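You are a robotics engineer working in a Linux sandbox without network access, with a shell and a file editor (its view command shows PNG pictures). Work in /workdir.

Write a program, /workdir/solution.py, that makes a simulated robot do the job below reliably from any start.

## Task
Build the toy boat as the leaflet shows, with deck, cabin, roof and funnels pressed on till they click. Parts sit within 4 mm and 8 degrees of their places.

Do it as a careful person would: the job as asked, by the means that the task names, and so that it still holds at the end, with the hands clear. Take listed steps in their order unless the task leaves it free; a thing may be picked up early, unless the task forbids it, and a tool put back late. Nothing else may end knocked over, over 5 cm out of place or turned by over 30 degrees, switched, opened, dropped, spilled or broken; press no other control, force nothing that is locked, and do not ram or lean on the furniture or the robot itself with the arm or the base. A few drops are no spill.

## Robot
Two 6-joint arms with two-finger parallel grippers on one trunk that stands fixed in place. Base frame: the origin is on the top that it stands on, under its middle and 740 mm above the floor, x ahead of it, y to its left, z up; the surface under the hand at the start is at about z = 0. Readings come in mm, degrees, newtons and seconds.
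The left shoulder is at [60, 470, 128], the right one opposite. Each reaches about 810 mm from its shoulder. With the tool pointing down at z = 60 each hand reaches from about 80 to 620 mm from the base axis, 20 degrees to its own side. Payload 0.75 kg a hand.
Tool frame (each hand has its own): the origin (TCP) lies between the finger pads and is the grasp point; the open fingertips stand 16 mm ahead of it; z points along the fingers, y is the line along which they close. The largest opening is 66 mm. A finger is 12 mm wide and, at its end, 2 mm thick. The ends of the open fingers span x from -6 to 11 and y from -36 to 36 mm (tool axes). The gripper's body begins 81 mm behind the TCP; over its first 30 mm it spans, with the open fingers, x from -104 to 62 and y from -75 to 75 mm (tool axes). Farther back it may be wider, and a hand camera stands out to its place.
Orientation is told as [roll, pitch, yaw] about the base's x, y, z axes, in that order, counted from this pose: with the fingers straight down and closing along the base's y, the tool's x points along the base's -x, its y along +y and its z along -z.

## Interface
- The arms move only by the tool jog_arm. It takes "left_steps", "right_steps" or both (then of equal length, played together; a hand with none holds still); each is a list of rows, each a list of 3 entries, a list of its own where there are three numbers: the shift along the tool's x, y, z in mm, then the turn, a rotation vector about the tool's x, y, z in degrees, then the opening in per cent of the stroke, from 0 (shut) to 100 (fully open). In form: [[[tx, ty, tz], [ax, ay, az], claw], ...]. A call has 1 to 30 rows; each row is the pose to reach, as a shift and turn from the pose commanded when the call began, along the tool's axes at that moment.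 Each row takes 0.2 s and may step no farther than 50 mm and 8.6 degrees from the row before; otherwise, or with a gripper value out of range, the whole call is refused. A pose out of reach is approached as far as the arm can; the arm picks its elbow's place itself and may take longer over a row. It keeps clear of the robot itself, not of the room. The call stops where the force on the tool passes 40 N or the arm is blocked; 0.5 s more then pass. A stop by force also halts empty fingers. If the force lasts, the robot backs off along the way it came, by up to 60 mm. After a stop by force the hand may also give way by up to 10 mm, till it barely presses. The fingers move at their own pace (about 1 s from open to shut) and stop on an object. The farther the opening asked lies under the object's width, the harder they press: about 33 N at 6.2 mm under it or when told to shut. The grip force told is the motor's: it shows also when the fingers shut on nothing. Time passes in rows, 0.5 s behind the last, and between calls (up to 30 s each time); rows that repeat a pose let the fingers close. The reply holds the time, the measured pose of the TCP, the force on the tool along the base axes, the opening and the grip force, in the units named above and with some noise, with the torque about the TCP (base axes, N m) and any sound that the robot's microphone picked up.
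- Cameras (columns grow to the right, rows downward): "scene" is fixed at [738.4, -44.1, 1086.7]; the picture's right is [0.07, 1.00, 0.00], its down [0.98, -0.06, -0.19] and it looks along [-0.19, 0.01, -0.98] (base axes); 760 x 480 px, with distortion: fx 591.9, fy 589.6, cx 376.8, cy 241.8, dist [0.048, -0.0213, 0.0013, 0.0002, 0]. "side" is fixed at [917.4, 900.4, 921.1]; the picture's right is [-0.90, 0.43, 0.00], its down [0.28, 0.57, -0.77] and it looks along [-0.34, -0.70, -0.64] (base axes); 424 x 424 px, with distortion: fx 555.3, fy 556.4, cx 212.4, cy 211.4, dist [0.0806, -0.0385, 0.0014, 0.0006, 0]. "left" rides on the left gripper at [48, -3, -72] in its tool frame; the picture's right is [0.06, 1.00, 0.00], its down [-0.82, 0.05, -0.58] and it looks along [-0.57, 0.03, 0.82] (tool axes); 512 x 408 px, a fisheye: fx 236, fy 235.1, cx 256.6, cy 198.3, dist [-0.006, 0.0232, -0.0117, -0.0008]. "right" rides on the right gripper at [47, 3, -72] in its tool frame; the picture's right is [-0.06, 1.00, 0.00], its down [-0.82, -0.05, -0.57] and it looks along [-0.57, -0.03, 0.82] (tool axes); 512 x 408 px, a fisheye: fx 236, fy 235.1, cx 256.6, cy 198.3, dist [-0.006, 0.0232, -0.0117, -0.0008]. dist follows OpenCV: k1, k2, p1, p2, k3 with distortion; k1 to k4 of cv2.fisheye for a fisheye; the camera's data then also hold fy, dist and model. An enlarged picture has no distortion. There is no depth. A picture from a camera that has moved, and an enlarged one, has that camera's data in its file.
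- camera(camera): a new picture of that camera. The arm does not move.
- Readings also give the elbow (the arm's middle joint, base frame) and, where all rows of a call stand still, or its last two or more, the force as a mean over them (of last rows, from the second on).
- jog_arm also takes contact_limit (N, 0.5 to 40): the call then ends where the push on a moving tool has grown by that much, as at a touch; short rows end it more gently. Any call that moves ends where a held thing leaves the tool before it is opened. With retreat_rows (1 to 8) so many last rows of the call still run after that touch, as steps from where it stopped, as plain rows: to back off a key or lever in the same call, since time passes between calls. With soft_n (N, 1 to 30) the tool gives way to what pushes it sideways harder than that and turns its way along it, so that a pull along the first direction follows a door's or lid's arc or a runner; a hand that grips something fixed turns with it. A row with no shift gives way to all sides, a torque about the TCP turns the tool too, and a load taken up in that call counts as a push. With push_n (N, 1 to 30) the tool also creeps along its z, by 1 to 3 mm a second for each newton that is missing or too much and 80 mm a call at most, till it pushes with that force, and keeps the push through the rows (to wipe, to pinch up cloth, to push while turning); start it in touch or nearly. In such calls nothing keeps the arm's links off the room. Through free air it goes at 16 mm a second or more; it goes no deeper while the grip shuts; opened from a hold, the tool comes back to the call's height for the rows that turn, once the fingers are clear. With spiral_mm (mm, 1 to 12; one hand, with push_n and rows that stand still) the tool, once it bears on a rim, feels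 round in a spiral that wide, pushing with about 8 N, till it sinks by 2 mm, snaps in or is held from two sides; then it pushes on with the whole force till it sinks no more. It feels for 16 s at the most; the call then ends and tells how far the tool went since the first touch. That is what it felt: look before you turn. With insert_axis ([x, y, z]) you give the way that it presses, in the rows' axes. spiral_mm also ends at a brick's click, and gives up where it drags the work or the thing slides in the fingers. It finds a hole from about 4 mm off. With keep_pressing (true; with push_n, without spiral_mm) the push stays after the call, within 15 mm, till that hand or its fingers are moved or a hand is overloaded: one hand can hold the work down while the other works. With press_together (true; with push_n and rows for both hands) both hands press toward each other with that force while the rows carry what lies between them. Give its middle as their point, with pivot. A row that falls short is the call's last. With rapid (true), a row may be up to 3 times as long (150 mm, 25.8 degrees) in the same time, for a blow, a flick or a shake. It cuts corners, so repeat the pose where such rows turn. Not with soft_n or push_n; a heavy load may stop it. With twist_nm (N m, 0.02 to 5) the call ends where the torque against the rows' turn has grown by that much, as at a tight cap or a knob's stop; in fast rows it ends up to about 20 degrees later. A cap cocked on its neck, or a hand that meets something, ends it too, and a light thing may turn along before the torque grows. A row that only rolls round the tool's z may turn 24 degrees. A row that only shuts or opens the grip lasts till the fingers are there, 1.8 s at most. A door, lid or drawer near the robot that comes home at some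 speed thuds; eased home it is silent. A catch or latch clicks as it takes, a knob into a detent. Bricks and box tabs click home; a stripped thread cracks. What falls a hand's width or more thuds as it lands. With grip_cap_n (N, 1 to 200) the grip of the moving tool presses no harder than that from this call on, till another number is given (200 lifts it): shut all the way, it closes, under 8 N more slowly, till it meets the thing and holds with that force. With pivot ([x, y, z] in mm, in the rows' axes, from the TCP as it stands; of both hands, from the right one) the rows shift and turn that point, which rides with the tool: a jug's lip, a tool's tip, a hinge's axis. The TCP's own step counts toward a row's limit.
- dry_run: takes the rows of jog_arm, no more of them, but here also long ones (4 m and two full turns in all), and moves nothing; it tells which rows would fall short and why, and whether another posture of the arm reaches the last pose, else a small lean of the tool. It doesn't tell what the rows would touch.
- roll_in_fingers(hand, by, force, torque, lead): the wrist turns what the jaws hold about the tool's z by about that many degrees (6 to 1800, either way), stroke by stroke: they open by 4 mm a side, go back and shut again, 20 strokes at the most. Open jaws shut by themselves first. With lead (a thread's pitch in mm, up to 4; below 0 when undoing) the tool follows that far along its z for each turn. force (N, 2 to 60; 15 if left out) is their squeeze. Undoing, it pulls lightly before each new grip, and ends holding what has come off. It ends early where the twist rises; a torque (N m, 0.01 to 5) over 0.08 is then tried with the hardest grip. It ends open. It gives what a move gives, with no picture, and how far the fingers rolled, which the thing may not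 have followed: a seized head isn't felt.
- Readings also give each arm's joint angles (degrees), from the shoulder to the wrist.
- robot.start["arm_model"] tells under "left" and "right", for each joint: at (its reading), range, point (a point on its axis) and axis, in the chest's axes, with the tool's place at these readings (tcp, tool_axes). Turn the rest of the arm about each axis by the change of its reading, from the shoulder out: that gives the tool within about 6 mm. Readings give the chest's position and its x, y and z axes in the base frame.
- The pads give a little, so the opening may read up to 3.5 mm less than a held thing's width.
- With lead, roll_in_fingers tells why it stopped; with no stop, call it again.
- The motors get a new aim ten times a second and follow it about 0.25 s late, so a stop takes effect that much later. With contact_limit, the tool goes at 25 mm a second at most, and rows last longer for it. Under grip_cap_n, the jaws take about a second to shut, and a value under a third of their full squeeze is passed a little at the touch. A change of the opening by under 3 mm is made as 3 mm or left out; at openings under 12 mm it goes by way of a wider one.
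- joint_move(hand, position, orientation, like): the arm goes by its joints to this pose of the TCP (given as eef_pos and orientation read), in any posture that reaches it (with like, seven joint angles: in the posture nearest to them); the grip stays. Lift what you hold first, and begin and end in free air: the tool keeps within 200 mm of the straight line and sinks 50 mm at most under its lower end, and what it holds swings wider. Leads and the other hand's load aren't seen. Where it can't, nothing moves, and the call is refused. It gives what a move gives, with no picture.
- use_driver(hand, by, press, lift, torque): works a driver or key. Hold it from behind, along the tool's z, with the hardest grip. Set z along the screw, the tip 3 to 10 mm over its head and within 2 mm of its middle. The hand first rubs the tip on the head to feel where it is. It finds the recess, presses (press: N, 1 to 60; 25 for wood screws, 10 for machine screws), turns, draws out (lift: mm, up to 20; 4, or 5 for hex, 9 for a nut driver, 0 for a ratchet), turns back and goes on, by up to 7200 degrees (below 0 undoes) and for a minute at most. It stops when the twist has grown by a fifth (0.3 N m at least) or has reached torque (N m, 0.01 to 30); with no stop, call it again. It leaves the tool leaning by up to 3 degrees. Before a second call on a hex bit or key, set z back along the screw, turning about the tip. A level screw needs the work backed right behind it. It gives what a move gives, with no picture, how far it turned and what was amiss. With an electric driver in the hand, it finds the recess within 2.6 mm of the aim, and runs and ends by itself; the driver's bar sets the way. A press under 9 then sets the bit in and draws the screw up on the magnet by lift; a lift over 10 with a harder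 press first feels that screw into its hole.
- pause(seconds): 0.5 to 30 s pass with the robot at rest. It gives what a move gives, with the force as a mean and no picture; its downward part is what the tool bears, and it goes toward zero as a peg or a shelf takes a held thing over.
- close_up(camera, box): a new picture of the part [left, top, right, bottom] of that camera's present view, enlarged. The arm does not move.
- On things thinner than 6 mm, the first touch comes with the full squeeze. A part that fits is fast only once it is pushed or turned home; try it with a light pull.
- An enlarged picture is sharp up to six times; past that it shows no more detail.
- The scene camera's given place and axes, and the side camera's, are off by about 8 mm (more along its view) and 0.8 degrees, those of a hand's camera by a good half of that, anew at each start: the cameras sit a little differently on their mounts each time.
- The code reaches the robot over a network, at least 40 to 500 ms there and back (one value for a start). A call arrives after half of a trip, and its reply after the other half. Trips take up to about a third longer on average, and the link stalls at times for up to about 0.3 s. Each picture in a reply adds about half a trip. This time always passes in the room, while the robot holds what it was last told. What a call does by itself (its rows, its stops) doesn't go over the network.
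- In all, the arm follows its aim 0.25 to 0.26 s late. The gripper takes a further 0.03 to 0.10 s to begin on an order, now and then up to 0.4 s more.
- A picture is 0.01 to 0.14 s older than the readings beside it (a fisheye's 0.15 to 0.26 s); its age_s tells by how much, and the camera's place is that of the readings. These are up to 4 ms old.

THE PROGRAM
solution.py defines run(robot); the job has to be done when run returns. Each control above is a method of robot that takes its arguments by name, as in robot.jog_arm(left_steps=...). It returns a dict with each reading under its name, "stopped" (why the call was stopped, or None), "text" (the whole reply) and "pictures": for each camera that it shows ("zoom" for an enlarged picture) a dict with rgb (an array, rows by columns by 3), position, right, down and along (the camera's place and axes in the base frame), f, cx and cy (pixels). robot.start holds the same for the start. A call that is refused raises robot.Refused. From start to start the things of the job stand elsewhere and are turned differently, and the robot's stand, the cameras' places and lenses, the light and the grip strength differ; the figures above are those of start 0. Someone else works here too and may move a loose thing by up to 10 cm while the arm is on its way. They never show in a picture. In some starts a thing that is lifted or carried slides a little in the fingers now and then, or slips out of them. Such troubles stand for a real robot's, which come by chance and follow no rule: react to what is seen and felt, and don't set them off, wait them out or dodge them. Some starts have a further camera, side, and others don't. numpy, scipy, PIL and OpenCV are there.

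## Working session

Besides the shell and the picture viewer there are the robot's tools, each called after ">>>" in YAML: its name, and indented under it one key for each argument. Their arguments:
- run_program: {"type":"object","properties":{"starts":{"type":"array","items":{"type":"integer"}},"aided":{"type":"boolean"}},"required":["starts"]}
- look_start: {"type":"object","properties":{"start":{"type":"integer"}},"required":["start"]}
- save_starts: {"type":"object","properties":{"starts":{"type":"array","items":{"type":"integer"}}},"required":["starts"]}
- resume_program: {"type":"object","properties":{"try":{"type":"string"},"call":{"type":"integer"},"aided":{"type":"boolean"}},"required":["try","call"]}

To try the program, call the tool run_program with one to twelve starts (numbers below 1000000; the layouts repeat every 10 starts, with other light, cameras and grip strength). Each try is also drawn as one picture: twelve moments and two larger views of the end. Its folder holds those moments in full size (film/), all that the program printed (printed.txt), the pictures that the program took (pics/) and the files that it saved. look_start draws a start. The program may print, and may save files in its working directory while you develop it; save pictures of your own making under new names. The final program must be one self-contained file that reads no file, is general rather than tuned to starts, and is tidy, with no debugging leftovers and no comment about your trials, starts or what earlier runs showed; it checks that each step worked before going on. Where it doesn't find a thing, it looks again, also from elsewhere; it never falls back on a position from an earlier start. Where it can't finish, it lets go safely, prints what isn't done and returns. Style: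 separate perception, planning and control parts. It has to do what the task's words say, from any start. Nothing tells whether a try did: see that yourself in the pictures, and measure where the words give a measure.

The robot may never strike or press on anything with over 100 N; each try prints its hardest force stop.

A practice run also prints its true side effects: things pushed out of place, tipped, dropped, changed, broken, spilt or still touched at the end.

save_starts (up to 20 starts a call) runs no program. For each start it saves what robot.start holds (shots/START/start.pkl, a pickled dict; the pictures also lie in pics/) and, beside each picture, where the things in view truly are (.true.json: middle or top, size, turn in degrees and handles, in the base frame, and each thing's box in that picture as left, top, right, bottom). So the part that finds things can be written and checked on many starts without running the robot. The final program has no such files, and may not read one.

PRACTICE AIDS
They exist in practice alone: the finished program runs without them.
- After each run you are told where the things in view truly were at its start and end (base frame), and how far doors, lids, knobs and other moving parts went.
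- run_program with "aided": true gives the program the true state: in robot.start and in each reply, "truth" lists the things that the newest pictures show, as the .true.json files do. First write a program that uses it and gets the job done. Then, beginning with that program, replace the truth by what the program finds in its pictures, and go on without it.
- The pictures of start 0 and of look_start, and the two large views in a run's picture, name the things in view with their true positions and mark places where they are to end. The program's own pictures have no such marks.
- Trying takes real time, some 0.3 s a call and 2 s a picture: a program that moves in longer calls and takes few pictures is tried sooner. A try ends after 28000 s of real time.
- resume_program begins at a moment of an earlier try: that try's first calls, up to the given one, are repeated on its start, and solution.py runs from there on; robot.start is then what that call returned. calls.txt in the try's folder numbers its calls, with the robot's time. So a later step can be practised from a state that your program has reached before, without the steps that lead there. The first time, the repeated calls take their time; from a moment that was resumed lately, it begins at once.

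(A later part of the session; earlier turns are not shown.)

```bash
cd /workdir; cat src/52_kit.py src/55_eyes.py
```

```text
# ======================================================================================
# The kit, as the leaflet shows it
# ======================================================================================

DECK_Z, ROOF_Z, FUNNEL_Z = 36.6, 79.5, 89.8
WORK_AREA, MIDDLE_AREA = np.array([322, 700, -500, 350]), np.array([340, 690, -190, 60])
ANY_WAY = np.arange(24) * 15 * DEG
CROSSWISE, LENGTHWISE = ANY_WAY[::12], ANY_WAY[6::12]


class Thing(Body):
    """A body with a shape.

    period: the turn after which it looks the same, 0 if it is round
    forms: itself, and what it becomes when it falls over; one of them at the most is known
    """

    def __init__(self, name, shape, period):
        super().__init__(name)
        self.shape, self.period, self.known, self.riders, self.searches = shape, period, False, [], 0
        self.foot, self.forms = self.lowest(np.eye(4)), [self]

    def lowest(self, frame):
        return carry(frame, self.shape.skin)[..., 2].min()

    def found(self):
        return any(form.known for form in self.forms)

    def cloud(self):
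        """Points on it and on what is fitted to it."""
        return np.vstack([self.shape.cloud()] + [carry(part.seat, part.shape.cloud()) for part in self.riders])

    def rests(self):
        """Its poses on a floor at the origin, a few degrees apart."""
        return [upright((0, 0, -self.foot), heading) for heading in ANY_WAY[ANY_WAY < max(self.period - 1e-6, 1e-6)]]

    def covers(self, places):
        """Which places lie within its outline as seen from above."""
        ring = cv2.convexHull(carry(self.pose, self.shape.cloud())[:, :2].astype(np.float32))[:, 0]
        outward = (np.roll(ring, -1, axis=0) - ring)[:, ::-1] * (1, -1)
        return (np.asarray(places)[..., :2] @ outward.T <= (ring * outward).sum(1)).all(-1)


def known_forms(things):
    return [form for thing in things for form in thing.forms if form.known]


class Hold:
    """A point of a part to be between the fingertips, the part's width there, and the hand's headings."""

    def __init__(self, pinch, width, headings=CROSSWISE):
        self.pinch, self.width, self.headings = np.array(pinch, float), width, headings

    def fills(self, opening):
        """Whether fingers that have shut to this opening can be holding the part."""
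        return max(0.5, self.width - 6) < opening < self.width + 2.5


class Part(Thing):
    """A part, its seat in the hull's frame, and how it is held and put on.

    holds: those by which it is put on; handles: further ones that serve to move it about
    depth: how far it sinks from the first touch to its seat; clicks: whether it is pressed on
    turns: the turns about its upright axis with which it may sit on its seat
    handy: the headings, from an arm's bearing, with which that arm takes it easily
    snug: whether its seat has no chamfer to guide it; stands: whether it can be left on the table
    faced: whether it is round but for a face
    """

    def __init__(self, name, shape, support, seat, period, hold, depth, clicks=False):
        super().__init__(name, shape, period)
        self.support, self.seat, self.holds, self.handles = support, shift(seat[0], 0, seat[1]), [hold], []
        self.turns = np.arange(0, 2 * np.pi - 1e-6, period) if period else ANY_WAY
        self.depth, self.clicks, self.handy = depth, clicks, [0.0] * bool(period)
        self.snug, self.stands, self.faced = False, True, False
        self.seated, self.clicked, self.home = False, False, None

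    def target(self):
        """Where its seat is now."""
        return self.support.pose @ inverse(self.support.seat) @ self.seat

    def miss(self):
        """How far it is from its seat, as a twist."""
        return twist_between(self.target(), self.pose)

    def sits(self):
        """Whether its middle is well within the task's limits of its place."""
        middle = shift(0, 0, (self.foot + self.shape.cloud()[:, 2].max()) / 2)
        miss = twist_between(self.target() @ middle, self.pose @ middle)
        return np.linalg.norm(miss[:3]) < 3.2 and np.linalg.norm(miss[3:]) < 6.5 * DEG


class Fallen(Part):
    """A part that has fallen over.  It is held at its origin, and turned upright about y, with x to the top.

    own: the standing part's pose in its frame; lean: a lean from which the part will right itself
    """

    def __init__(self, part, shape, period, width, own, lean):
        super().__init__("fallen " + part.name, shape, None, (0, 0), period, Hold((0, 0, 0), width), part.depth)
        self.part, self.own, self.lean, self.handy = part, own, lean, [120 * DEG, -120 * DEG]
        foot, top = shape.skin[..., 0].min(), shape.skin[..., 0].max()
        self.handles = [Hold(((foot + top) / 2, 0, 0), top - foot, LENGTHWISE)] * bool(top - foot < 50)

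    def on_end(self, spot):
        """Its poses, in various headings, as it stands with that lean on a spot where it could lie."""
        frame = pose(turn(EY * (self.lean - np.pi / 2)))
        frame = raised(frame, self.foot - self.lowest(frame))
        return [upright(spot[:3, 3], heading) @ frame for heading in ANY_WAY[::2]]

    def righted(self):
        """The standing part's pose in its frame; if either end may be the top, the upper one is."""
        return max((upright((0, 0, 0), angle) @ self.own for angle in self.turns), key=lambda own: (self.pose @ own)[2, 2])


def fallen_peg(part):
    hold = part.holds[0]
    own = pose(turn(EY * np.pi / 2)) @ shift(*-hold.pinch)
    return Fallen(part, Shape().add(part.shape, own), 2 * np.pi, hold.width, own, 15 * DEG)


def fallen_weight(weight, width, height, spin):
    shape = Shape().add(ballast_shape(22, width, height), shift(0, 0, -height / 2))
    return Fallen(weight, shape, np.pi, width, pose(turn(EY * np.pi / 2)) @ upright((0, 0, -11), spin), 20 * DEG)


def make_kit():
    """The hull, and then the other parts in the order of the leaflet's steps."""
    half, whole, top = np.pi, 2 * np.pi, DECK_Z + DECK_TOP
    hull = Part("hull", hull_shape(), None, (0, 0), whole, Hold((0, 33, 33), 4), 0)
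    hull.holds.append(Hold((0, -33, 33), 4))
    hull.handles = [Hold((-102.6, 0, 33), 4.5, LENGTHWISE)] + [Hold((-62, y, 33), 4) for y in (33, -33)]
    weights = [Part(name, ballast_shape(30, 16, 22), hull, (x, FLOOR_Z), half, Hold((0, 0, 15), 16), 7)
               for name, x in zip(("aft weight", "fore weight"), POCKETS_X)]
    for weight in weights:
        weight.snug, weight.handles = True, [Hold((0, 0, 15), 30, LENGTHWISE)]
        weight.forms += [fallen_weight(weight, 30, 16, np.pi / 2), fallen_weight(weight, 16, 30, 0)]
    axle = Part("axle", axle_shape(), hull, (NOTCH_X, 29), half, Hold((0, 0, 0), 12), 14)
    axle.seat = axle.seat @ upright((0, 0, 0), np.pi / 2)
    deck = Part("deck", deck_shape(), hull, (0, DECK_Z), whole, Hold((-10, 0, 16.5), 29.5), 4, True)
    cabin = Part("cabin", cabin_shape(), deck, (CABIN_X, top), half, Hold((0, 0, 21), 40), 13, True)
    roof = Part("roof", roof_shape(), cabin, (CABIN_X, ROOF_Z), half, Hold((0, 0, 6), 50), 4.5, True)
    roof.handles = [Hold((x, 0, 17.5), 9.8, ANY_WAY) for x in (-PEG_X, PEG_X)]
    funnels = [Part(name, funnel_shape(), roof, (CABIN_X + x, FUNNEL_Z), 0, Hold((0, 0, 20), 21, ANY_WAY), 11.5, True)
               for name, x in (("aft funnel", -PEG_X), ("fore funnel", PEG_X))]
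    buoys = [Part(name, buoy_shape(paint), deck, (POST_X, top + z), 0, Hold((0, 0, 5.5), 32.5, ANY_WAY), 27 - z)
             for name, paint, z in (("orange buoy", ORANGE, 0), ("white buoy", WHITE, 10))]
    captain = Part("captain", captain_shape(), deck, (CUP_X, top), 0, Hold((0, 0, 17), 17.7, ANY_WAY), 8.5)
    mast = Part("mast", mast_shape(), deck, (SOCKET_X, top), 0, Hold((0, 0, 55), 18.6, ANY_WAY), 15.5)
    captain.turns, captain.handy, captain.faced, mast.stands = np.zeros(1), [np.pi], True, False
    for part in funnels + [captain, mast]:
        part.forms.append(fallen_peg(part))
    return [hull, *weights, axle, deck, cabin, roof, *funnels, *buoys, captain, mast]


class Table:
    """The trays and the parts."""

    def __init__(self):
        tray = tray_shape()
        tray.points = tray.cloud()[tray.cloud()[:, 2] > TRAY_RIM - 1]
        self.trays, self.parts = [Thing("tray", tray, np.pi) for _ in range(2)], make_kit()
        self.hull, self.deck = self.parts[0], self.named("deck")

    def named(self, name):
        return next(part for part in self.parts if part.name == name)

    def loose(self):
        """The hull and the parts that are not on it yet."""
        return [part for part in self.parts if not part.seated]

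    def waiting(self):
        """The parts that are still to go on, in their order."""
        return self.loose()[1:]

    def mark(self, part, seated):
        """Note whether a part is on the boat, which is held by the topmost part that can bear it."""
        hull, part.seated = self.hull, seated
        hull.riders = [rider for rider in self.parts if rider.seated]
        if seated and part.clicks and part.period:
            hull.holds, hull.handles = [Hold(carry(part.seat, hold.pinch), hold.width) for hold in part.holds], []

    def standing(self, apart=None):
        """The things whose places are known, but for one, with their poses."""
        return [(form, form.pose) for form in known_forms(self.trays + self.loose()) if form is not apart]

    def ground(self, places):
        """The height of what a loose part would lie on at these places."""
        height = np.zeros(np.shape(places)[:-1])
        for thing, level in [(tray, TRAY_FLOOR) for tray in self.trays] + [(self.hull, FLOOR_Z)]:
            if thing.known:
                height[thing.covers(places)] = DECK_Z + DECK_TOP if thing is self.hull and self.deck.seated else level
        return height

    def rivals(self, thing):
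        """The known things that leave no room for this one where they are."""
        floors = [self.hull] + [self.deck] * self.deck.seated
        rivals = self.trays if thing in self.trays else [part for part in self.parts if part not in floors]
        return [rival for rival in known_forms(rivals) if not rival.rides_on(thing)]

    def haunts(self, thing):
        """Where to search for a thing: where it last was, on the trays and between them."""
        last = [thing.pose[:2, 3]] * (thing.slot is not None)
        return last + [tray.pose[:2, 3] for tray in self.trays if tray.known] + [WORK_AREA.reshape(2, 2).mean(1)]

    def square_heading(self, place):
        """The heading of a round part that stands as it was packed: square to its tray, face outward."""
        trays = [tray for tray in self.trays if tray.known and tray.covers(place)]
        return heading_of(trays[0].pose) % np.pi if trays else np.pi / 2


# ======================================================================================
# Perception: taking pictures, and looking for things in them
# ======================================================================================

FIT_FLOOR = spread(0.12, 0.12)
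AROUND = np.vstack([np.eye(3), -np.eye(3)])
FAIR, PLAIN_TO_SEE = 1.05, 1.55


def merit_of(sighting):
    """How sure it is that a sighting shows the thing, from its edges and its colour."""
    return sighting.match + sighting.colour if sighting.match > 0.64 and sighting.share > 0.35 else 0.0


def recognised(sighting):
    """Whether a sighting in a close view does show the thing."""
    return sighting.tint > 0.3 and sighting.match > 0.72 - 0.15 * sighting.colour


class Camera(Body):
    """A fixed camera, or one that rides on an arm's hand."""

    def __init__(self, name, picture, world, arm=None):
        super().__init__(name)
        self.whole, self.arm, self.balanced = View(picture), arm, False
        if arm is None:
            world.put(self, None, self.whole.told, spread((8, 8, 14), 0.8))
            self.balance(self.whole, grid(MIDDLE_AREA, 6))
        else:
            world.put(self, arm.hand, inverse(arm.linkage.reading) @ self.whole.told, spread(4, 0.45))

    def balance(self, view, spots):
        """Learn the colour cast from these places on the bare table top, if the view shows enough of them."""
        spots = carry(inverse(self.pose), spots)
        pixels = view.project(spots[view.shows(spots)])
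        if len(pixels) > 100:
            red, green, blue = np.log(sample(view.rgb, pixels[None])[0] + 4).T
            lit = green > max(np.percentile(green, 85) - 0.25, np.log(50))
            if lit.sum() > 100:
                self.whole.cast, self.balanced = (np.median((red - green)[lit]), np.median((blue - green)[lit])), True

    def box_round(self, points):
        """A box of the whole picture that holds these points of the base frame."""
        pixels = self.whole.project(carry(inverse(self.pose), points))
        low, high = (np.clip(p, 0, self.whole.size) for p in (pixels.min(0), pixels.max(0)))
        aspect = self.whole.size / self.whole.size.max() if self.arm is None else np.ones(2)
        half = np.minimum(aspect * max(((high - low) / aspect).max() / 2, 45), self.whole.size / 2)
        middle = np.clip((low + high) / 2, half, self.whole.size - half)
        return np.round(np.r_[middle - half, middle + half]).astype(int).tolist()


class Eyes:
    """Takes pictures and feeds what they show to the filter."""

    def __init__(self, robot, world, arms, table):
        self.robot, self.world, self.table = robot, world, table
        pictures = robot.start["pictures"]
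        self.fixed = [Camera(name, pictures[name], world) for name in ("scene", "side") if name in pictures]
        for arm in arms:
            arm.camera = Camera(arm.side, pictures[arm.side], world, arm)

    def shoot(self, camera, points=None):
        """A picture, enlarged to these points of the base frame if they fill little of it."""
        box = None if points is None else camera.box_round(points)
        if box is None or box[2] - box[0] > (0.62 if camera.arm else 0.9) * camera.whole.size[0]:
            picture = self.robot.camera(camera=camera.name)["pictures"][camera.name]
        else:
            picture = self.robot.close_up(camera=camera.name, box=box)["pictures"]["zoom"]
        return View(picture, camera.whole.cast)

    def balance(self, camera):
        """Learn a hand camera's colour cast when it first is over the table."""
        if not camera.balanced:
            spots = grid(WORK_AREA + (10, -10, 0, 0), 6)
            camera.balance(self.shoot(camera), spots[self.table.ground(spots) == 0])

    def tiles(self, camera, area=WORK_AREA):
        """Pictures of an area's two halves, with the areas that they cover."""
        x0, x1, y0, y1 = area
        areas = np.array([(x0, x1, y0, 0.4 * y0 + 0.6 * y1), (x0, x1, 0.6 * y0 + 0.4 * y1, y1)])
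        return [(self.shoot(camera, [(x, y, z) for x in a[:2] for y in a[2:] for z in (0, 50)]), a) for a in areas]

    def surround(self, body, camera, points, margin=4.0):
        """Base-frame points round these points of a body, as far out as its pose is in doubt."""
        doubt = self.world.relative(body, camera)[2]
        margin += 2.5 * np.sqrt(np.diag(doubt)[:3].max())
        return carry(body.pose, (np.asarray(points)[:, None] + margin * AROUND).reshape(-1, 3))

    def screens(self, camera, view, apart):
        """All that can hide something in this view, but for the parts set `apart`."""
        screens, frame = Shape(), inverse(camera.pose)
        for part in known_forms(self.table.parts):
            if part not in apart and view.shows(carry(frame @ part.pose, part.shape.cloud()[::9]), -30).any():
                screens.add(part.shape, frame @ part.pose)
        if camera.arm:
            screens.add(finger_shape(camera.arm.width, 1.2), frame @ camera.arm.hand.pose)
        return screens

    def group(self, thing):
        """The parts that are looked for together with a thing, and their shape."""
        group, shape = [thing] + thing.riders, Shape()
        for part in group:
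            shape.add(part.shape, inverse(thing.pose) @ part.pose)
        return group, shape

    def sight(self, camera, view, body, slack=1.0):
        """Fit a body near where it is expected; the slack widens the search."""
        group, shape = self.group(body)
        expected, _, doubt = self.world.relative(body, camera)
        doubt = 3 * doubt + spread(0.5 * slack, 0.6 * slack)
        sighting = locate(view, shape, expected, doubt, self.screens(camera, view, group))
        sighting.pull = (np.linalg.inv(doubt) + sighting.information) @ twist_between(expected, sighting.frame)
        return sighting

    def believe(self, camera, body, sighting):
        """Take in a fit; if it is far from what was expected, it is the body that has moved."""
        damping = np.linalg.inv(np.eye(6) + sighting.information @ FIT_FLOOR)
        information, pull = damping @ sighting.information, damping @ sighting.pull
        _, slope, doubt = self.world.relative(body, camera)
        change = np.linalg.solve(np.linalg.inv(doubt) + information, pull)
        if oddness(change, doubt) > 25:
            self.world.loosen(body, 4 * np.outer(change, change))
            doubt = self.world.relative(body, camera)[2]
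        self.world.absorb(slope, doubt, information, pull)

    def measure(self, camera, view, body):
        """Find a body in a view and take that in.  Returns whether it was there, None if it is hidden."""
        sighting = self.sight(camera, view, body)
        if sighting.share < 0.025:
            return None
        if sighting.match < 0.66 and sighting.share > 0.15:
            wider = self.sight(camera, view, body, 8.0)
            sighting = wider if wider.match > sighting.match + 0.08 else sighting
        if sighting.match > 0.55:
            self.believe(camera, body, sighting)
        return bool(sighting.match > 0.55)

    def look_at(self, camera, part):
        """Measure a part in a new picture.  Returns whether it was there."""
        view = self.shoot(camera, self.surround(part, camera, part.cloud()[::7]))
        seen = self.measure(camera, view, part)
        frame = inverse(camera.pose) @ part.pose
        if seen and part.faced and part is not camera.arm.held and view.focal[0] > 4 * np.linalg.norm(frame[:3, 3]):
            spin = face_turn(view, frame)
            part.nudge(np.r_[0, 0, 0, UP * spin * (abs(spin) > 3 * DEG)])
        return seen

    def look_at_seat(self, camera, part, margin):
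        """Measure a part and the boat round its seat in one picture.  Returns whether each was there."""
        cloud, hull = part.cloud()[::7], self.table.hull
        seat = carry(inverse(part.support.seat) @ part.seat, cloud)
        view = self.shoot(camera, np.vstack([self.surround(part, camera, cloud), self.surround(part.support, camera, seat, margin)]))
        order = (hull, part.support, part) if part.rides_on(hull) else (part, hull, part.support)
        seen = {body: self.measure(camera, view, body) for body in dict.fromkeys(order)}
        return bool(seen.pop(part)), True in seen.values() or False not in seen.values()

    def close_view(self, camera, frame, thing):
        """An enlarged picture of a thing that may be at this pose."""
        return self.shoot(camera, carry(frame, thing.cloud()[::7, None] + 14 * AROUND).reshape(-1, 3))

    def confirm(self, camera, tiles, thing):
        """Whether a thing still is about where it was; where the tiles leave a doubt, a close view decides."""
        view = min(tiles, key=lambda tile: abs(tile[1][2:].mean() - thing.pose[1, 3]))[0]
        sighting = self.sight(camera, view, thing, 3.0)
        if sighting.share < 0.35 or merit_of(sighting) > FAIR:
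            return True
        return recognised(self.sight(camera, self.close_view(camera, thing.pose, thing), thing, 3.0))

    def on_seat(self, camera, part):
        """Look for a part on its seat.  Returns whether it is there, or None if the seat is hidden."""
        self.world.put(part, part.support, inverse(part.support.seat) @ part.seat, spread(1.2, 1.6))
        view = self.close_view(camera, part.pose, part)
        self.measure(camera, view, self.table.hull)
        sighting = self.sight(camera, view, part, 3.0)
        if sighting.share < 0.2:
            return None
        if recognised(sighting):
            self.believe(camera, part, sighting)
        return recognised(sighting)

    def room_for(self, camera, view, thing):
        """A function that tells the floor's height at places, or NaN where the view shows another thing."""
        frame, taken = inverse(camera.pose), np.zeros(view.size[::-1], np.uint8)
        for rival in self.table.rivals(thing):
            points = carry(frame @ rival.pose, rival.shape.cloud())
            if view.shows(points).any():
                cv2.fillConvexPoly(taken, cv2.convexHull(view.project(points[view.shows(points)]).astype(np.int32)), 1)

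        def ground(places):
            height = self.table.ground(places) * (thing not in self.table.trays)
            pixels = view.project(carry(frame, np.c_[places[:, :2], height + 5]))
            columns, rows = np.clip(pixels, 0, view.size - 1).astype(int).T
            return np.where(taken[rows, columns], np.nan, height)
        return ground

    def candidates(self, camera, tiles, thing, neutral):
        """Fits of a thing at the likeliest places in these pictures, each with its rest and doubt."""
        eye, (group, shape) = camera.pose, self.group(thing)
        options = [(*option, view) for view, area in tiles for option in
                   scan(view, eye, shape, thing.rests(), area, self.room_for(camera, view, thing), neutral)]
        for _, frame, doubt, view in sorted(options, key=lambda option: -option[0])[:8]:
            sighting = locate(view, shape, inverse(eye) @ frame, doubt, self.screens(camera, view, group))
            if not any(rival.covers((eye @ sighting.frame)[:3, 3]) for rival in self.table.rivals(thing)):
                yield sighting, frame, doubt

    def seek(self, camera, tiles, thing):
        """Look for a thing all over these pictures, by its colour and then by its edges alone.

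        A thing that has been lost may have fallen over, so the best fit among all its forms counts.
        """
        forms = thing.forms if thing.slot or thing.searches else [thing]
        for neutral in (1.5, 0.0):
            fits = [fit for form in forms for fit in self.recognise(camera, tiles, form, neutral, len(forms) == 1)]
            if fits:
                return self.adopt(camera, *max(fits, key=lambda fit: 2 * fit[1].match + fit[1].colour))

    def recognise(self, camera, tiles, thing, neutral, hasty):
        """Sightings of a thing, each with its rest, that a close view bears out; in haste, the first sure one."""
        (group, shape), doubtful, fits = self.group(thing), [], []
        for sighting, frame, doubt in self.candidates(camera, tiles, thing, neutral):
            if hasty and merit_of(sighting) > PLAIN_TO_SEE:
                return [(thing, sighting, frame)]
            if sighting.match > 0.5 and sighting.share > 0.5:
                doubtful.append((sighting, frame, doubt))
        for rough, frame, doubt in sorted(doubtful, key=lambda fit: -fit[0].match - neutral * fit[0].colour)[:3]:
            if not (hasty and fits):
                view = self.close_view(camera, camera.pose @ rough.frame, thing)
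                sighting = locate(view, shape, rough.frame, doubt, self.screens(camera, view, group))
                fits += [(thing, sighting, frame)] * bool(recognised(sighting))
        return fits

    def adopt(self, camera, thing, sighting, rest):
        """Start a thing's estimate from a sighting of it that lies as in `rest`."""
        seen = camera.pose @ sighting.frame
        if not thing.period:
            heading = heading_of(thing.pose) if thing.slot else self.table.square_heading(seen[:3, 3])
            spin = upright((0, 0, 0), heading - heading_of(seen))
            seen, rest, sighting.frame = seen @ spin, rest @ spin, sighting.frame @ spin
            sighting.information = twist_map(spin).T @ sighting.information @ twist_map(spin)
        frame = upright((0, 0, 0), heading_of(seen @ inverse(rest))) @ rest
        frame[:2, 3] = seen[:2, 3]
        self.world.put(thing, None, frame, resting_spread(frame, 40, 20))
        sighting.pull = sighting.information @ twist_between(inverse(camera.pose) @ frame, sighting.frame)
        self.believe(camera, thing, sighting)
        thing.known = True

    def find_fingers(self, arm):
        """Learn where the hand's camera sits from where it sees the fingers."""
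        camera, shape = arm.camera, finger_shape(arm.width)
        view = self.shoot(camera, self.surround(arm.hand, camera, [(3, y * arm.width / 2, z) for y in (1, -1) for z in (16, -15)]))
        expected, _, doubt = self.world.relative(arm.hand, camera)
        doubt = doubt + twist_map(camera.local) @ spread(0.5, 0.1) @ twist_map(camera.local).T
        sighting = locate(view, shape, expected, doubt)
        if sighting.match > 0.45:
            sighting.pull = (np.linalg.inv(doubt) + sighting.information) @ twist_between(expected, sighting.frame)
            self.believe(camera, arm.hand, sighting)
        return sighting.match > 0.45
```

```bash
cd /workdir; cat src/50_world.py src/10_geometry.py; cat dev/mk.py dev/core.py dev/harness.py dev/x_drop.py dev/res.py
```

```text
# ======================================================================================
# Perception: one filter over the poses of the parts, the hands and the cameras
# ======================================================================================

STRAIGHTEST = 12 * DEG


class Body:
    """Something whose pose is estimated relative to a parent, or to the base if it has none."""

    def __init__(self, name):
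        self.name, self.parent, self.local, self.slot = name, None, np.eye(4), None

    @property
    def pose(self):
        return self.local if self.parent is None else self.parent.pose @ self.local

    def own_slope(self):
        return np.eye(6)

    def nudge(self, change):
        self.local = twisted(self.local, change)

    def rides_on(self, other):
        return self is other or (self.parent is not None and self.parent.rides_on(other))


class Linkage(Body):
    """An arm's joints.  Its estimated state is how far each joint truly is from its reading."""

    TURNING = [0, 1, 3, 4, 5, 6]

    def __init__(self, name, model, chest):
        super().__init__(name)
        self.home = np.radians(model["at"])[self.TURNING]
        self.limits = np.radians(model["range"])[self.TURNING]
        self.points = carry(chest, model["point"])[self.TURNING]
        self.axes = unit(np.array(model["axis"])[self.TURNING] @ chest[:3, :3].T)
        self.tool = chest @ pose(Rotation.from_matrix(np.array(model["tool_axes"]).T).as_matrix(), model["tcp"])
        self.shoulder, elbow, wrist = self.points[[1, 2, 4]]
        self.lengths = np.linalg.norm([elbow - self.shoulder, wrist - elbow, self.tool[:3, 3] - wrist], axis=1)
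        self.joints, self.offsets, self.reading = self.home, np.zeros(6), self.tool

    def forward(self, joints):
        """The tool's pose, and its twist for a turn of each joint."""
        frame, axes, points = np.eye(4), np.zeros((6, 3)), np.zeros((6, 3))
        for k in range(6):
            axes[k], points[k] = frame[:3, :3] @ self.axes[k], carry(frame, self.points[k])
            rotation = turn(self.axes[k] * (joints[k] - self.home[k]))
            frame = frame @ pose(rotation, self.points[k] - rotation @ self.points[k])
        frame = frame @ self.tool
        return frame, np.c_[np.cross(axes, frame[:3, 3] - points) @ frame[:3, :3], axes @ frame[:3, :3]].T

    def solve(self, target, joints):
        """The joints near those given that bring the model's tool as close to the target as they can."""
        weights = np.r_[1, 1, 1, 300, 300, 300]
        for _ in range(25):
            frame, slope = self.forward(joints)
            slope, miss = slope * weights[:, None], twist_between(frame, target) * weights
            step = np.linalg.solve(slope.T @ slope + 25 * np.eye(6), slope.T @ miss)
            if joints[2] + step[2] < STRAIGHTEST:
                step = np.linalg.solve(slope.T @ slope + np.diag([25, 25, 1e12, 25, 25, 25]), slope.T @ miss)
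                step[2] = (STRAIGHTEST - joints[2]) / 2
            joints = joints + step * min(1, 0.3 / (np.abs(step).max() + 1e-12))
            if np.abs(step).max() < 1e-5:
                break
        return joints

    def moved(self, change):
        """What the tool's pose would read after that change of the joints."""
        return self.reading @ inverse(self.forward(self.joints)[0]) @ self.forward(self.joints + change)[0]

    def take(self, reading, joints):
        self.reading, self.joints = reading, self.solve(reading, joints)
        self.nudge(0)

    def own_slope(self):
        return self.slope

    def nudge(self, change):
        self.offsets = self.offsets + change
        self.local, self.slope = self.moved(self.offsets), self.forward(self.joints + self.offsets)[1]


class World:
    """A Kalman filter whose state is a twist for each body."""

    def __init__(self):
        self.bodies, self.covariance = [], np.zeros((0, 0))

    def put(self, body, parent, local, doubt):
        """Start a body's estimate afresh."""
        if body.slot is None:
            body.slot = slice(len(self.covariance), len(self.covariance) + 6)
            self.bodies.append(body)
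            self.covariance = np.pad(self.covariance, (0, 6))
        body.parent, body.local = parent, local
        self.covariance[body.slot] = self.covariance[:, body.slot] = 0
        self.loosen(body, doubt)
        return body

    def loosen(self, body, doubt):
        self.covariance[body.slot, body.slot] += doubt

    def fade(self, body, kept, doubt):
        """Let a body's offset from its parent drift back to nothing, give or take the doubt."""
        body.local = twisted(np.eye(4), kept * twist_between(np.eye(4), body.local))
        self.covariance[body.slot] *= kept
        self.covariance[:, body.slot] *= kept
        self.loosen(body, (1 - kept ** 2) * doubt)

    def slope(self, body):
        slope = np.zeros((6, len(self.covariance)))
        if body is not None:
            if body.parent is not None:
                slope = twist_map(inverse(body.local)) @ self.slope(body.parent)
            slope[:, body.slot] += body.own_slope()
        return slope

    def relative(self, body, base=None):
        """A body's pose in the frame of another, that pose's slope over the state, and its doubt."""
        frame = body.pose if base is None else inverse(base.pose) @ body.pose
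        slope = self.slope(body) - twist_map(inverse(frame)) @ self.slope(base)
        return frame, slope, slope @ self.covariance @ slope.T + spread(1e-3, 1e-4)

    def attach(self, body, parent):
        """From now on the body moves with that parent."""
        frame, slope, _ = self.relative(body, parent)
        change = np.eye(len(self.covariance))
        change[body.slot] = slope
        self.covariance = change @ self.covariance @ change.T
        body.parent, body.local = parent, frame

    def absorb(self, slope, doubt, information, pull):
        """Take in a measurement of a relative pose; `pull` is its information times its surprise."""
        belief = np.linalg.inv(doubt)
        after = np.linalg.inv(belief + information)
        gain = self.covariance @ slope.T @ belief
        self.covariance -= gain @ (doubt - after) @ gain.T
        self.covariance = (self.covariance + self.covariance.T) / 2
        change = gain @ after @ pull
        for body in self.bodies:
            body.nudge(change[body.slot])

    def tell(self, body, base, frame, doubt):
        """Take in that a body is at a pose in the frame of `base`, give or take the doubt."""
        expected, slope, own = self.relative(body, base)
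        information = np.linalg.inv(doubt)
        self.absorb(slope, own, information, information @ twist_between(expected, frame))
"""Build the toy boat of the leaflet with two arms and their hand cameras.

Lengths are in mm.  A pose is a 4 x 4 matrix; a twist is a small motion (shift, turn in
radians) along a pose's own axes.
"""
import itertools

import cv2
import numpy as np
from scipy.optimize import lsq_linear
from scipy.spatial.transform import Rotation

# ======================================================================================
# Geometry
# ======================================================================================

DEG = np.pi / 180
EX, EY, UP = np.eye(3)
FINGERS_DOWN = np.diag([-1.0, 1.0, -1.0])


def unit(v):
    v = np.asarray(v, float)
    return v / np.maximum(np.linalg.norm(v, axis=-1, keepdims=True), 1e-12)


def turn(vector):
    return cv2.Rodrigues(np.asarray(vector, float).reshape(3, 1))[0]


def turn_vector(matrix):
    return Rotation.from_matrix(matrix).as_rotvec()


def pose(rotation=np.eye(3), place=(0, 0, 0)):
    result = np.eye(4)
    result[:3, :3], result[:3, 3] = rotation, place
    return result


def shift(x, y, z):
    return pose(place=(x, y, z))


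def raised(frame, height):
    return shift(0, 0, height) @ frame


def upright(place, heading):
    return pose(turn(UP * heading), place)


def heading_of(frame):
    return np.arctan2(frame[1, 0] - frame[0, 1], frame[0, 0] + frame[1, 1])


def lean_of(frame):
    return np.arccos(np.clip(frame[2, 2], -1, 1))


def wrapped(angle, period=2 * np.pi):
    return (angle + period / 2) % period - period / 2


def inverse(frame):
    return pose(frame[:3, :3].T, -frame[:3, :3].T @ frame[:3, 3])


def carry(frame, points):
    return np.asarray(points, float) @ frame[:3, :3].T + frame[:3, 3]


def grid(area, pitch):
    """Places on the table top within an area's least and greatest x and y."""
    return np.mgrid[area[0]:area[1]:pitch, area[2]:area[3]:pitch, 0:1].reshape(3, -1).T.astype(float)


def twisted(frame, twist):
    return frame @ pose(turn(twist[3:]), twist[:3])


def twist_between(first, second):
    step = inverse(first) @ second
    return np.r_[step[:3, 3], turn_vector(step[:3, :3])]


def twist_map(frame):
    """The matrix that tells a twist of `frame` along the axes of its parent."""
    rotation = frame[:3, :3]
    result = np.zeros((6, 6))
    result[:3, :3] = result[3:, 3:] = rotation
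    result[:3, 3:] = np.cross(frame[:3, 3], rotation.T).T
    return result


def spread(shifts, turns_deg):
    """The covariance of a twist from its standard deviations."""
    return np.diag(np.r_[np.ones(3) * shifts, np.ones(3) * turns_deg * DEG] ** 2)


def oddness(twist, doubt):
    """The square of how many standard deviations a twist is long."""
    return twist @ np.linalg.solve(doubt, twist)


def resting_spread(frame, slide, spin_deg, height=0.7, lean_deg=0.4):
    """The covariance of a pose that rests on a level floor."""
    axes = twist_map(pose(frame[:3, :3].T))
    return axes @ spread((slide, slide, height), (lean_deg, lean_deg, spin_deg)) @ axes.T
import sys;sys.path.insert(0,'/workdir/dev')
import core
s=core.source()
for f in sys.argv[1:]: s+='\n\n'+open('/workdir/dev/'+f+'.py').read()
open('/workdir/solution.py','w').write(s)
compile(s,'solution.py','exec')
import re,json,os,glob,pickle,sys
W='/workdir/'
def params():
    t=open(W+'src/30_models.tpl').read()
    P={k:float(v) for k,v in re.findall(r'<(\w+)=(-?[\d.]+)>',t)}
    if os.path.exists(W+'src/params.json'): P.update({k:v for k,v in json.load(open(W+'src/params.json')).items() if k in P})
    return P
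def models_src(P=None,nd=None):
    P=P or params()
    fmt=(lambda k,v:repr(float(v))) if nd is None else (lambda k,v:'%g'%round(v,3 if '_s' in k and abs(v)<1.01 and k[-2:] in('sx','sy') else nd))
    return re.sub(r'<(\w+)(=-?[\d.]+)?>',lambda m:fmt(m.group(1),P[m.group(1)]),open(W+'src/30_models.tpl').read())
def source(upto='99',nd=None):
    out=''
    for f in sorted(glob.glob(W+'src/[0-9]*')):
        if os.path.basename(f)[:2]>upto: continue
        out+=models_src(nd=nd) if f.endswith('.tpl') else open(f).read()
    return out
def load(g,upto='99'):
    s=source(upto);fn='/tmp/solution_dev.py';open(fn,'w').write(s);exec(compile(s,fn,'exec'),g)
# ---------------- development only ----------------
import pickle,io,sys,time,os,json,builtins
sys.path.insert(0,'/workdir/dev')
from draw import overlay
np.set_printoptions(suppress=True,precision=1,linewidth=200)
NAMES={'hull':'boat hull','aft weight':'ballast weight','fore weight':'ballast weight','axle':'paddle wheel axle','deck':'boat deck','cabin':'boat cabin','roof':'cabin roof','aft funnel':'boat funnel','fore funnel':'boat funnel','orange buoy':'orange lifebuoy','white buoy':'white lifebuoy','captain':'toy captain','mast':'boat mast'}
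def log(*a):
    with open('log.txt','a') as f: builtins.print(*a,file=f)
def print(*a):
    log('##',SPY.n,*a);builtins.print(SPY.n,*[str(x)[:110] for x in a])
def truth_pose(t):
    c=np.array(t['centre'],float);c[2]=t['foot_top_z'][0] if 'axle' not in t['name'] else c[2]
    return upright(c,t['yaw']*DEG)
class Spy:
    def __init__(s,robot,n=0): s.r=robot;s.start=robot.start;s.Refused=robot.Refused;s.n=n;s.truth=[];s.t=0;s.known=[];s.last=None
    def __getattr__(s,name):
        def call(**k):
            r=getattr(s.r,name)(**k);s.n+=1;s.t=r.get('time_s',s.t);s.last=r
            if 'truth' in r and r.get('pictures'):
                T=r['truth'];s.truth=T['things'] if isinstance(T,dict) else T
                with open('truth.jsonl','a') as f: f.write(json.dumps([s.n,s.t,k.get('camera'),[{q:t.get(q) for q in('name','centre','yaw','tilt','foot_top_z')} for t in s.truth if 'centre' in t]])+'\n')
            extra={k:v for k,v in r.items() if k in('sound','sounds','heard')}
            if r['stopped']: log(r['text'][:400])
            if r['stopped'] or extra: log('   !',s.n,name,r['stopped'],extra)
            return r
        return call
SPY=None
class P(pickle.Pickler):
    def persistent_id(s,o):
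        if o is SPY: return 'robot'
        if isinstance(o,type) and globals().get(o.__name__) is o and o.__module__==__name__: return o.__name__
class U(pickle.Unpickler):
    def persistent_load(s,n): return SPY if n=='robot' else globals()[n]
def checkpoint(J):
    P(open('cp_%d.pkl'%SPY.n,'wb')).dump((SPY.n,J));log('== checkpoint call',SPY.n,'t',SPY.t,'real %.0f cpu %.0f'%(time.time()-T0,time.process_time()))
def restore(path):
    SPY.n,J=U(open(path,'rb')).load();J.mishaps=(Trouble,SPY.Refused);exec(open('/workdir/dev/upgrade.py').read(),globals());return upgrade(J)
T0=time.time()
def wrap(cls,name):
    def deco(f):
        old=getattr(cls,name);setattr(cls,name,lambda self,*a,**k:f(old,self,*a,**k))
    return deco
def dump_view(v):
    if not hasattr(v,'tag'):
        v.tag='view_%04d_%d'%(SPY.n,len([f for f in os.listdir('.') if f.startswith('view_%04d'%SPY.n)]))
        cv2.imwrite(v.tag+'.jpg',v.rgb[...,::-1].astype(np.uint8),[cv2.IMWRITE_JPEG_QUALITY,97,cv2.IMWRITE_JPEG_SAMPLING_FACTOR,cv2.IMWRITE_JPEG_SAMPLING_FACTOR_444])
        with open('views.jsonl','a') as f: f.write(json.dumps(dict(tag=v.tag,focal=v.focal.tolist(),centre=v.centre.tolist(),model=v.model,dist=None if v.dist is None else v.dist.tolist(),cast=[float(c) for c in v.cast]))+'\n')
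@wrap(Eyes,'sight')
def _(old,self,camera,view,body,slack=1.0):
    e=self.world.relative(body,camera)[0];s=old(self,camera,view,body,slack);d=twist_between(e,s.frame)
    if camera.arm or merit_of(s)<1.25:
        fr=inverse(camera.pose);dump_view(view)
        with open('sights.jsonl','a') as f: f.write(json.dumps(dict(n=SPY.n,view=view.tag,cam=camera.name,body=body.name,slack=slack,held=bool(camera.arm and camera.arm.held is body),riders=[p.name for p in body.riders],parts={p.name:(fr@p.pose).round(5).tolist() for q in self.table.parts for p in q.forms if p.known or p is body},hand=camera.arm and (fr@camera.arm.hand.pose).round(5).tolist(),width=camera.arm and camera.arm.width,doubt=self.world.relative(body,camera)[2].tolist(),frame=s.frame.round(5).tolist(),match=s.match,colour=s.colour,share=s.share,campose=camera.pose.round(5).tolist()))+'\n')
        log('     see %d %s %s%s m%.2f c%.2f s%.2f'%(SPY.n,camera.name,body.name,' wide' if slack>3 else '',s.match,s.colour,s.share),d[:3],d[3:]/DEG)
        view.marks=getattr(view,'marks',[])+[s]
        cv2.imwrite('fit_%04d.jpg'%SPY.n,overlay(view,view.marks,1.25,'%d %s'%(SPY.n,body.name)))
    return s
@wrap(Eyes,'adopt')
def _(old,self,camera,thing,s,rest):
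    old(self,camera,thing,s,rest);log('   found',SPY.n,camera.name,thing.name,'m%.2f c%.2f'%(s.match,s.colour),thing.pose[:3,3],'h%.0f lean%.0f'%(heading_of(thing.pose)/DEG,lean_of(thing.pose)/DEG))
def note(self,what,part,arm):
    m=part.miss();log('  ',SPY.n,what,part.name,m[:3],m[3:]/DEG,'F',arm.force,'w',arm.width)
Hands.note=note
@wrap(Hands,'take')
def _(old,self,arm,part,st):
    a=part.pose@st.grasp;log('-- take',SPY.n,part.name,part.pose[:3,3],arm.side,'t%d h%d cost%.0f open%d'%(np.arctan2(a[:3,2]@np.cross(a[:3,1],UP),-a[2,2])/DEG,np.arctan2(-a[0,1],a[1,1])/DEG,st.cost,st.opening));old(self,arm,part,st);log('   held',arm.width)
@wrap(Arm,'trim')
def _(old,self,tip,target,tol,*b):
    n,t=SPY.n,SPY.t;a=twist_between(self.hand.pose@tip,target);r=old(self,tip,target,tol,*b);m=twist_between(self.hand.pose@tip,target)
    log('     trim',r,SPY.n-n,'calls %.0fs'%(SPY.t-t),a[:3],'->',m[:3],m[3:]/DEG,'sag',(self.sag/DEG).round(2).tolist());return r
@wrap(Arm,'send')
def _(old,self,commands,opening=None):
    before=self.linkage.joints;old(self,commands,opening);s=self.side
    with open('arm.jsonl','a') as f: f.write(json.dumps(dict(n=SPY.n,t=SPY.t,side=s,by=sys._getframe(2).f_code.co_name,rows=len(commands),before=before.tolist(),joints=self.linkage.joints.tolist(),lead=self.lead().tolist(),sag=self.sag.tolist(),force=self.force.tolist(),torque=list(SPY.last[s+'_torque']),held=self.held and self.held.name,adrift=self.adrift,grip=SPY.last[s+'_grip_force'],width=self.width))+'\n')
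@wrap(Job,'advance')
def _(old,self):
    m,self.mishaps=self.mishaps,None;checkpoint(self);self.mishaps=m;old(self)
def begin(robot):
    global SPY;SPY=Spy(robot);return SPY
_run=run
def run(robot):
    _run(begin(robot));SPY.camera(camera='scene');print('t',SPY.t,'real %.0f cpu %.0f'%(time.time()-T0,time.process_time()))
DROPPED=set()
@wrap(Hands,'seat')
def _(old,self,arm,stance):
    part=arm.held;key=int(abs(SPY.start['left_eef_pos'][1])*10);rng=np.random.default_rng(key+SPY.n);tipping=key%2
    if part.name in DROPPED or tipping and len(part.forms)==1: return old(self,arm,stance)
    DROPPED.add(part.name)
    if tipping:
        goal=raised(arm.hand.pose,25);lean=np.arctan2(goal[:3,2]@np.cross(goal[:3,1],UP),-goal[2,2])
        opts=[goal@shift(*PINCH)@pose(turn(EY*a*DEG))@shift(*-PINCH) for a in(45,-45,35,-35)]
        goal=max(opts,key=lambda g:min(arm_margin(arm.linkage,g),15)+min(lean_of(g)/DEG,135));self.travel(arm,goal)
    else:
        goal=raised(part.target(),part.depth+25)@inverse(part.local)
        route=plan_route(arm.linkage,arm.hand.pose,goal,hand_solids(arm.width),Clutter(self.table.standing(part)))
        arm.follow(route[:rng.integers(2,6)])
    log('@@ drop',SPY.n,part.name,'tipping' if tipping else 'straight',part.pose[:3,3],'lean %.0f'%(lean_of(part.pose)/DEG))
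    arm.grip(min(arm.width+10,66));arm.grip(0);raise Trouble('dropped')
"""python dev/res.py RUN CALL [x_file]: build a solution.py that goes on from a checkpoint"""
import sys;sys.path.insert(0,'/workdir/dev')
import core
s=core.source()+'\n\n'+open('/workdir/dev/harness.py').read()+'''
def tweak(J): pass
'''+''.join(open('/workdir/dev/'+f+'.py').read() for f in sys.argv[3:])+'''
def run(robot):
    begin(robot);J=restore('/workdir/runs/%s/cp_%s.pkl');Job.start_up=lambda s:None;tweak(J);J.build()
    print('left',[p.name for p in J.table.waiting()]);SPY.camera(camera='scene');print('t',SPY.t)
'''%tuple(sys.argv[1:3])
open('/workdir/solution.py','w').write(s);compile(s,'solution.py','exec')
```

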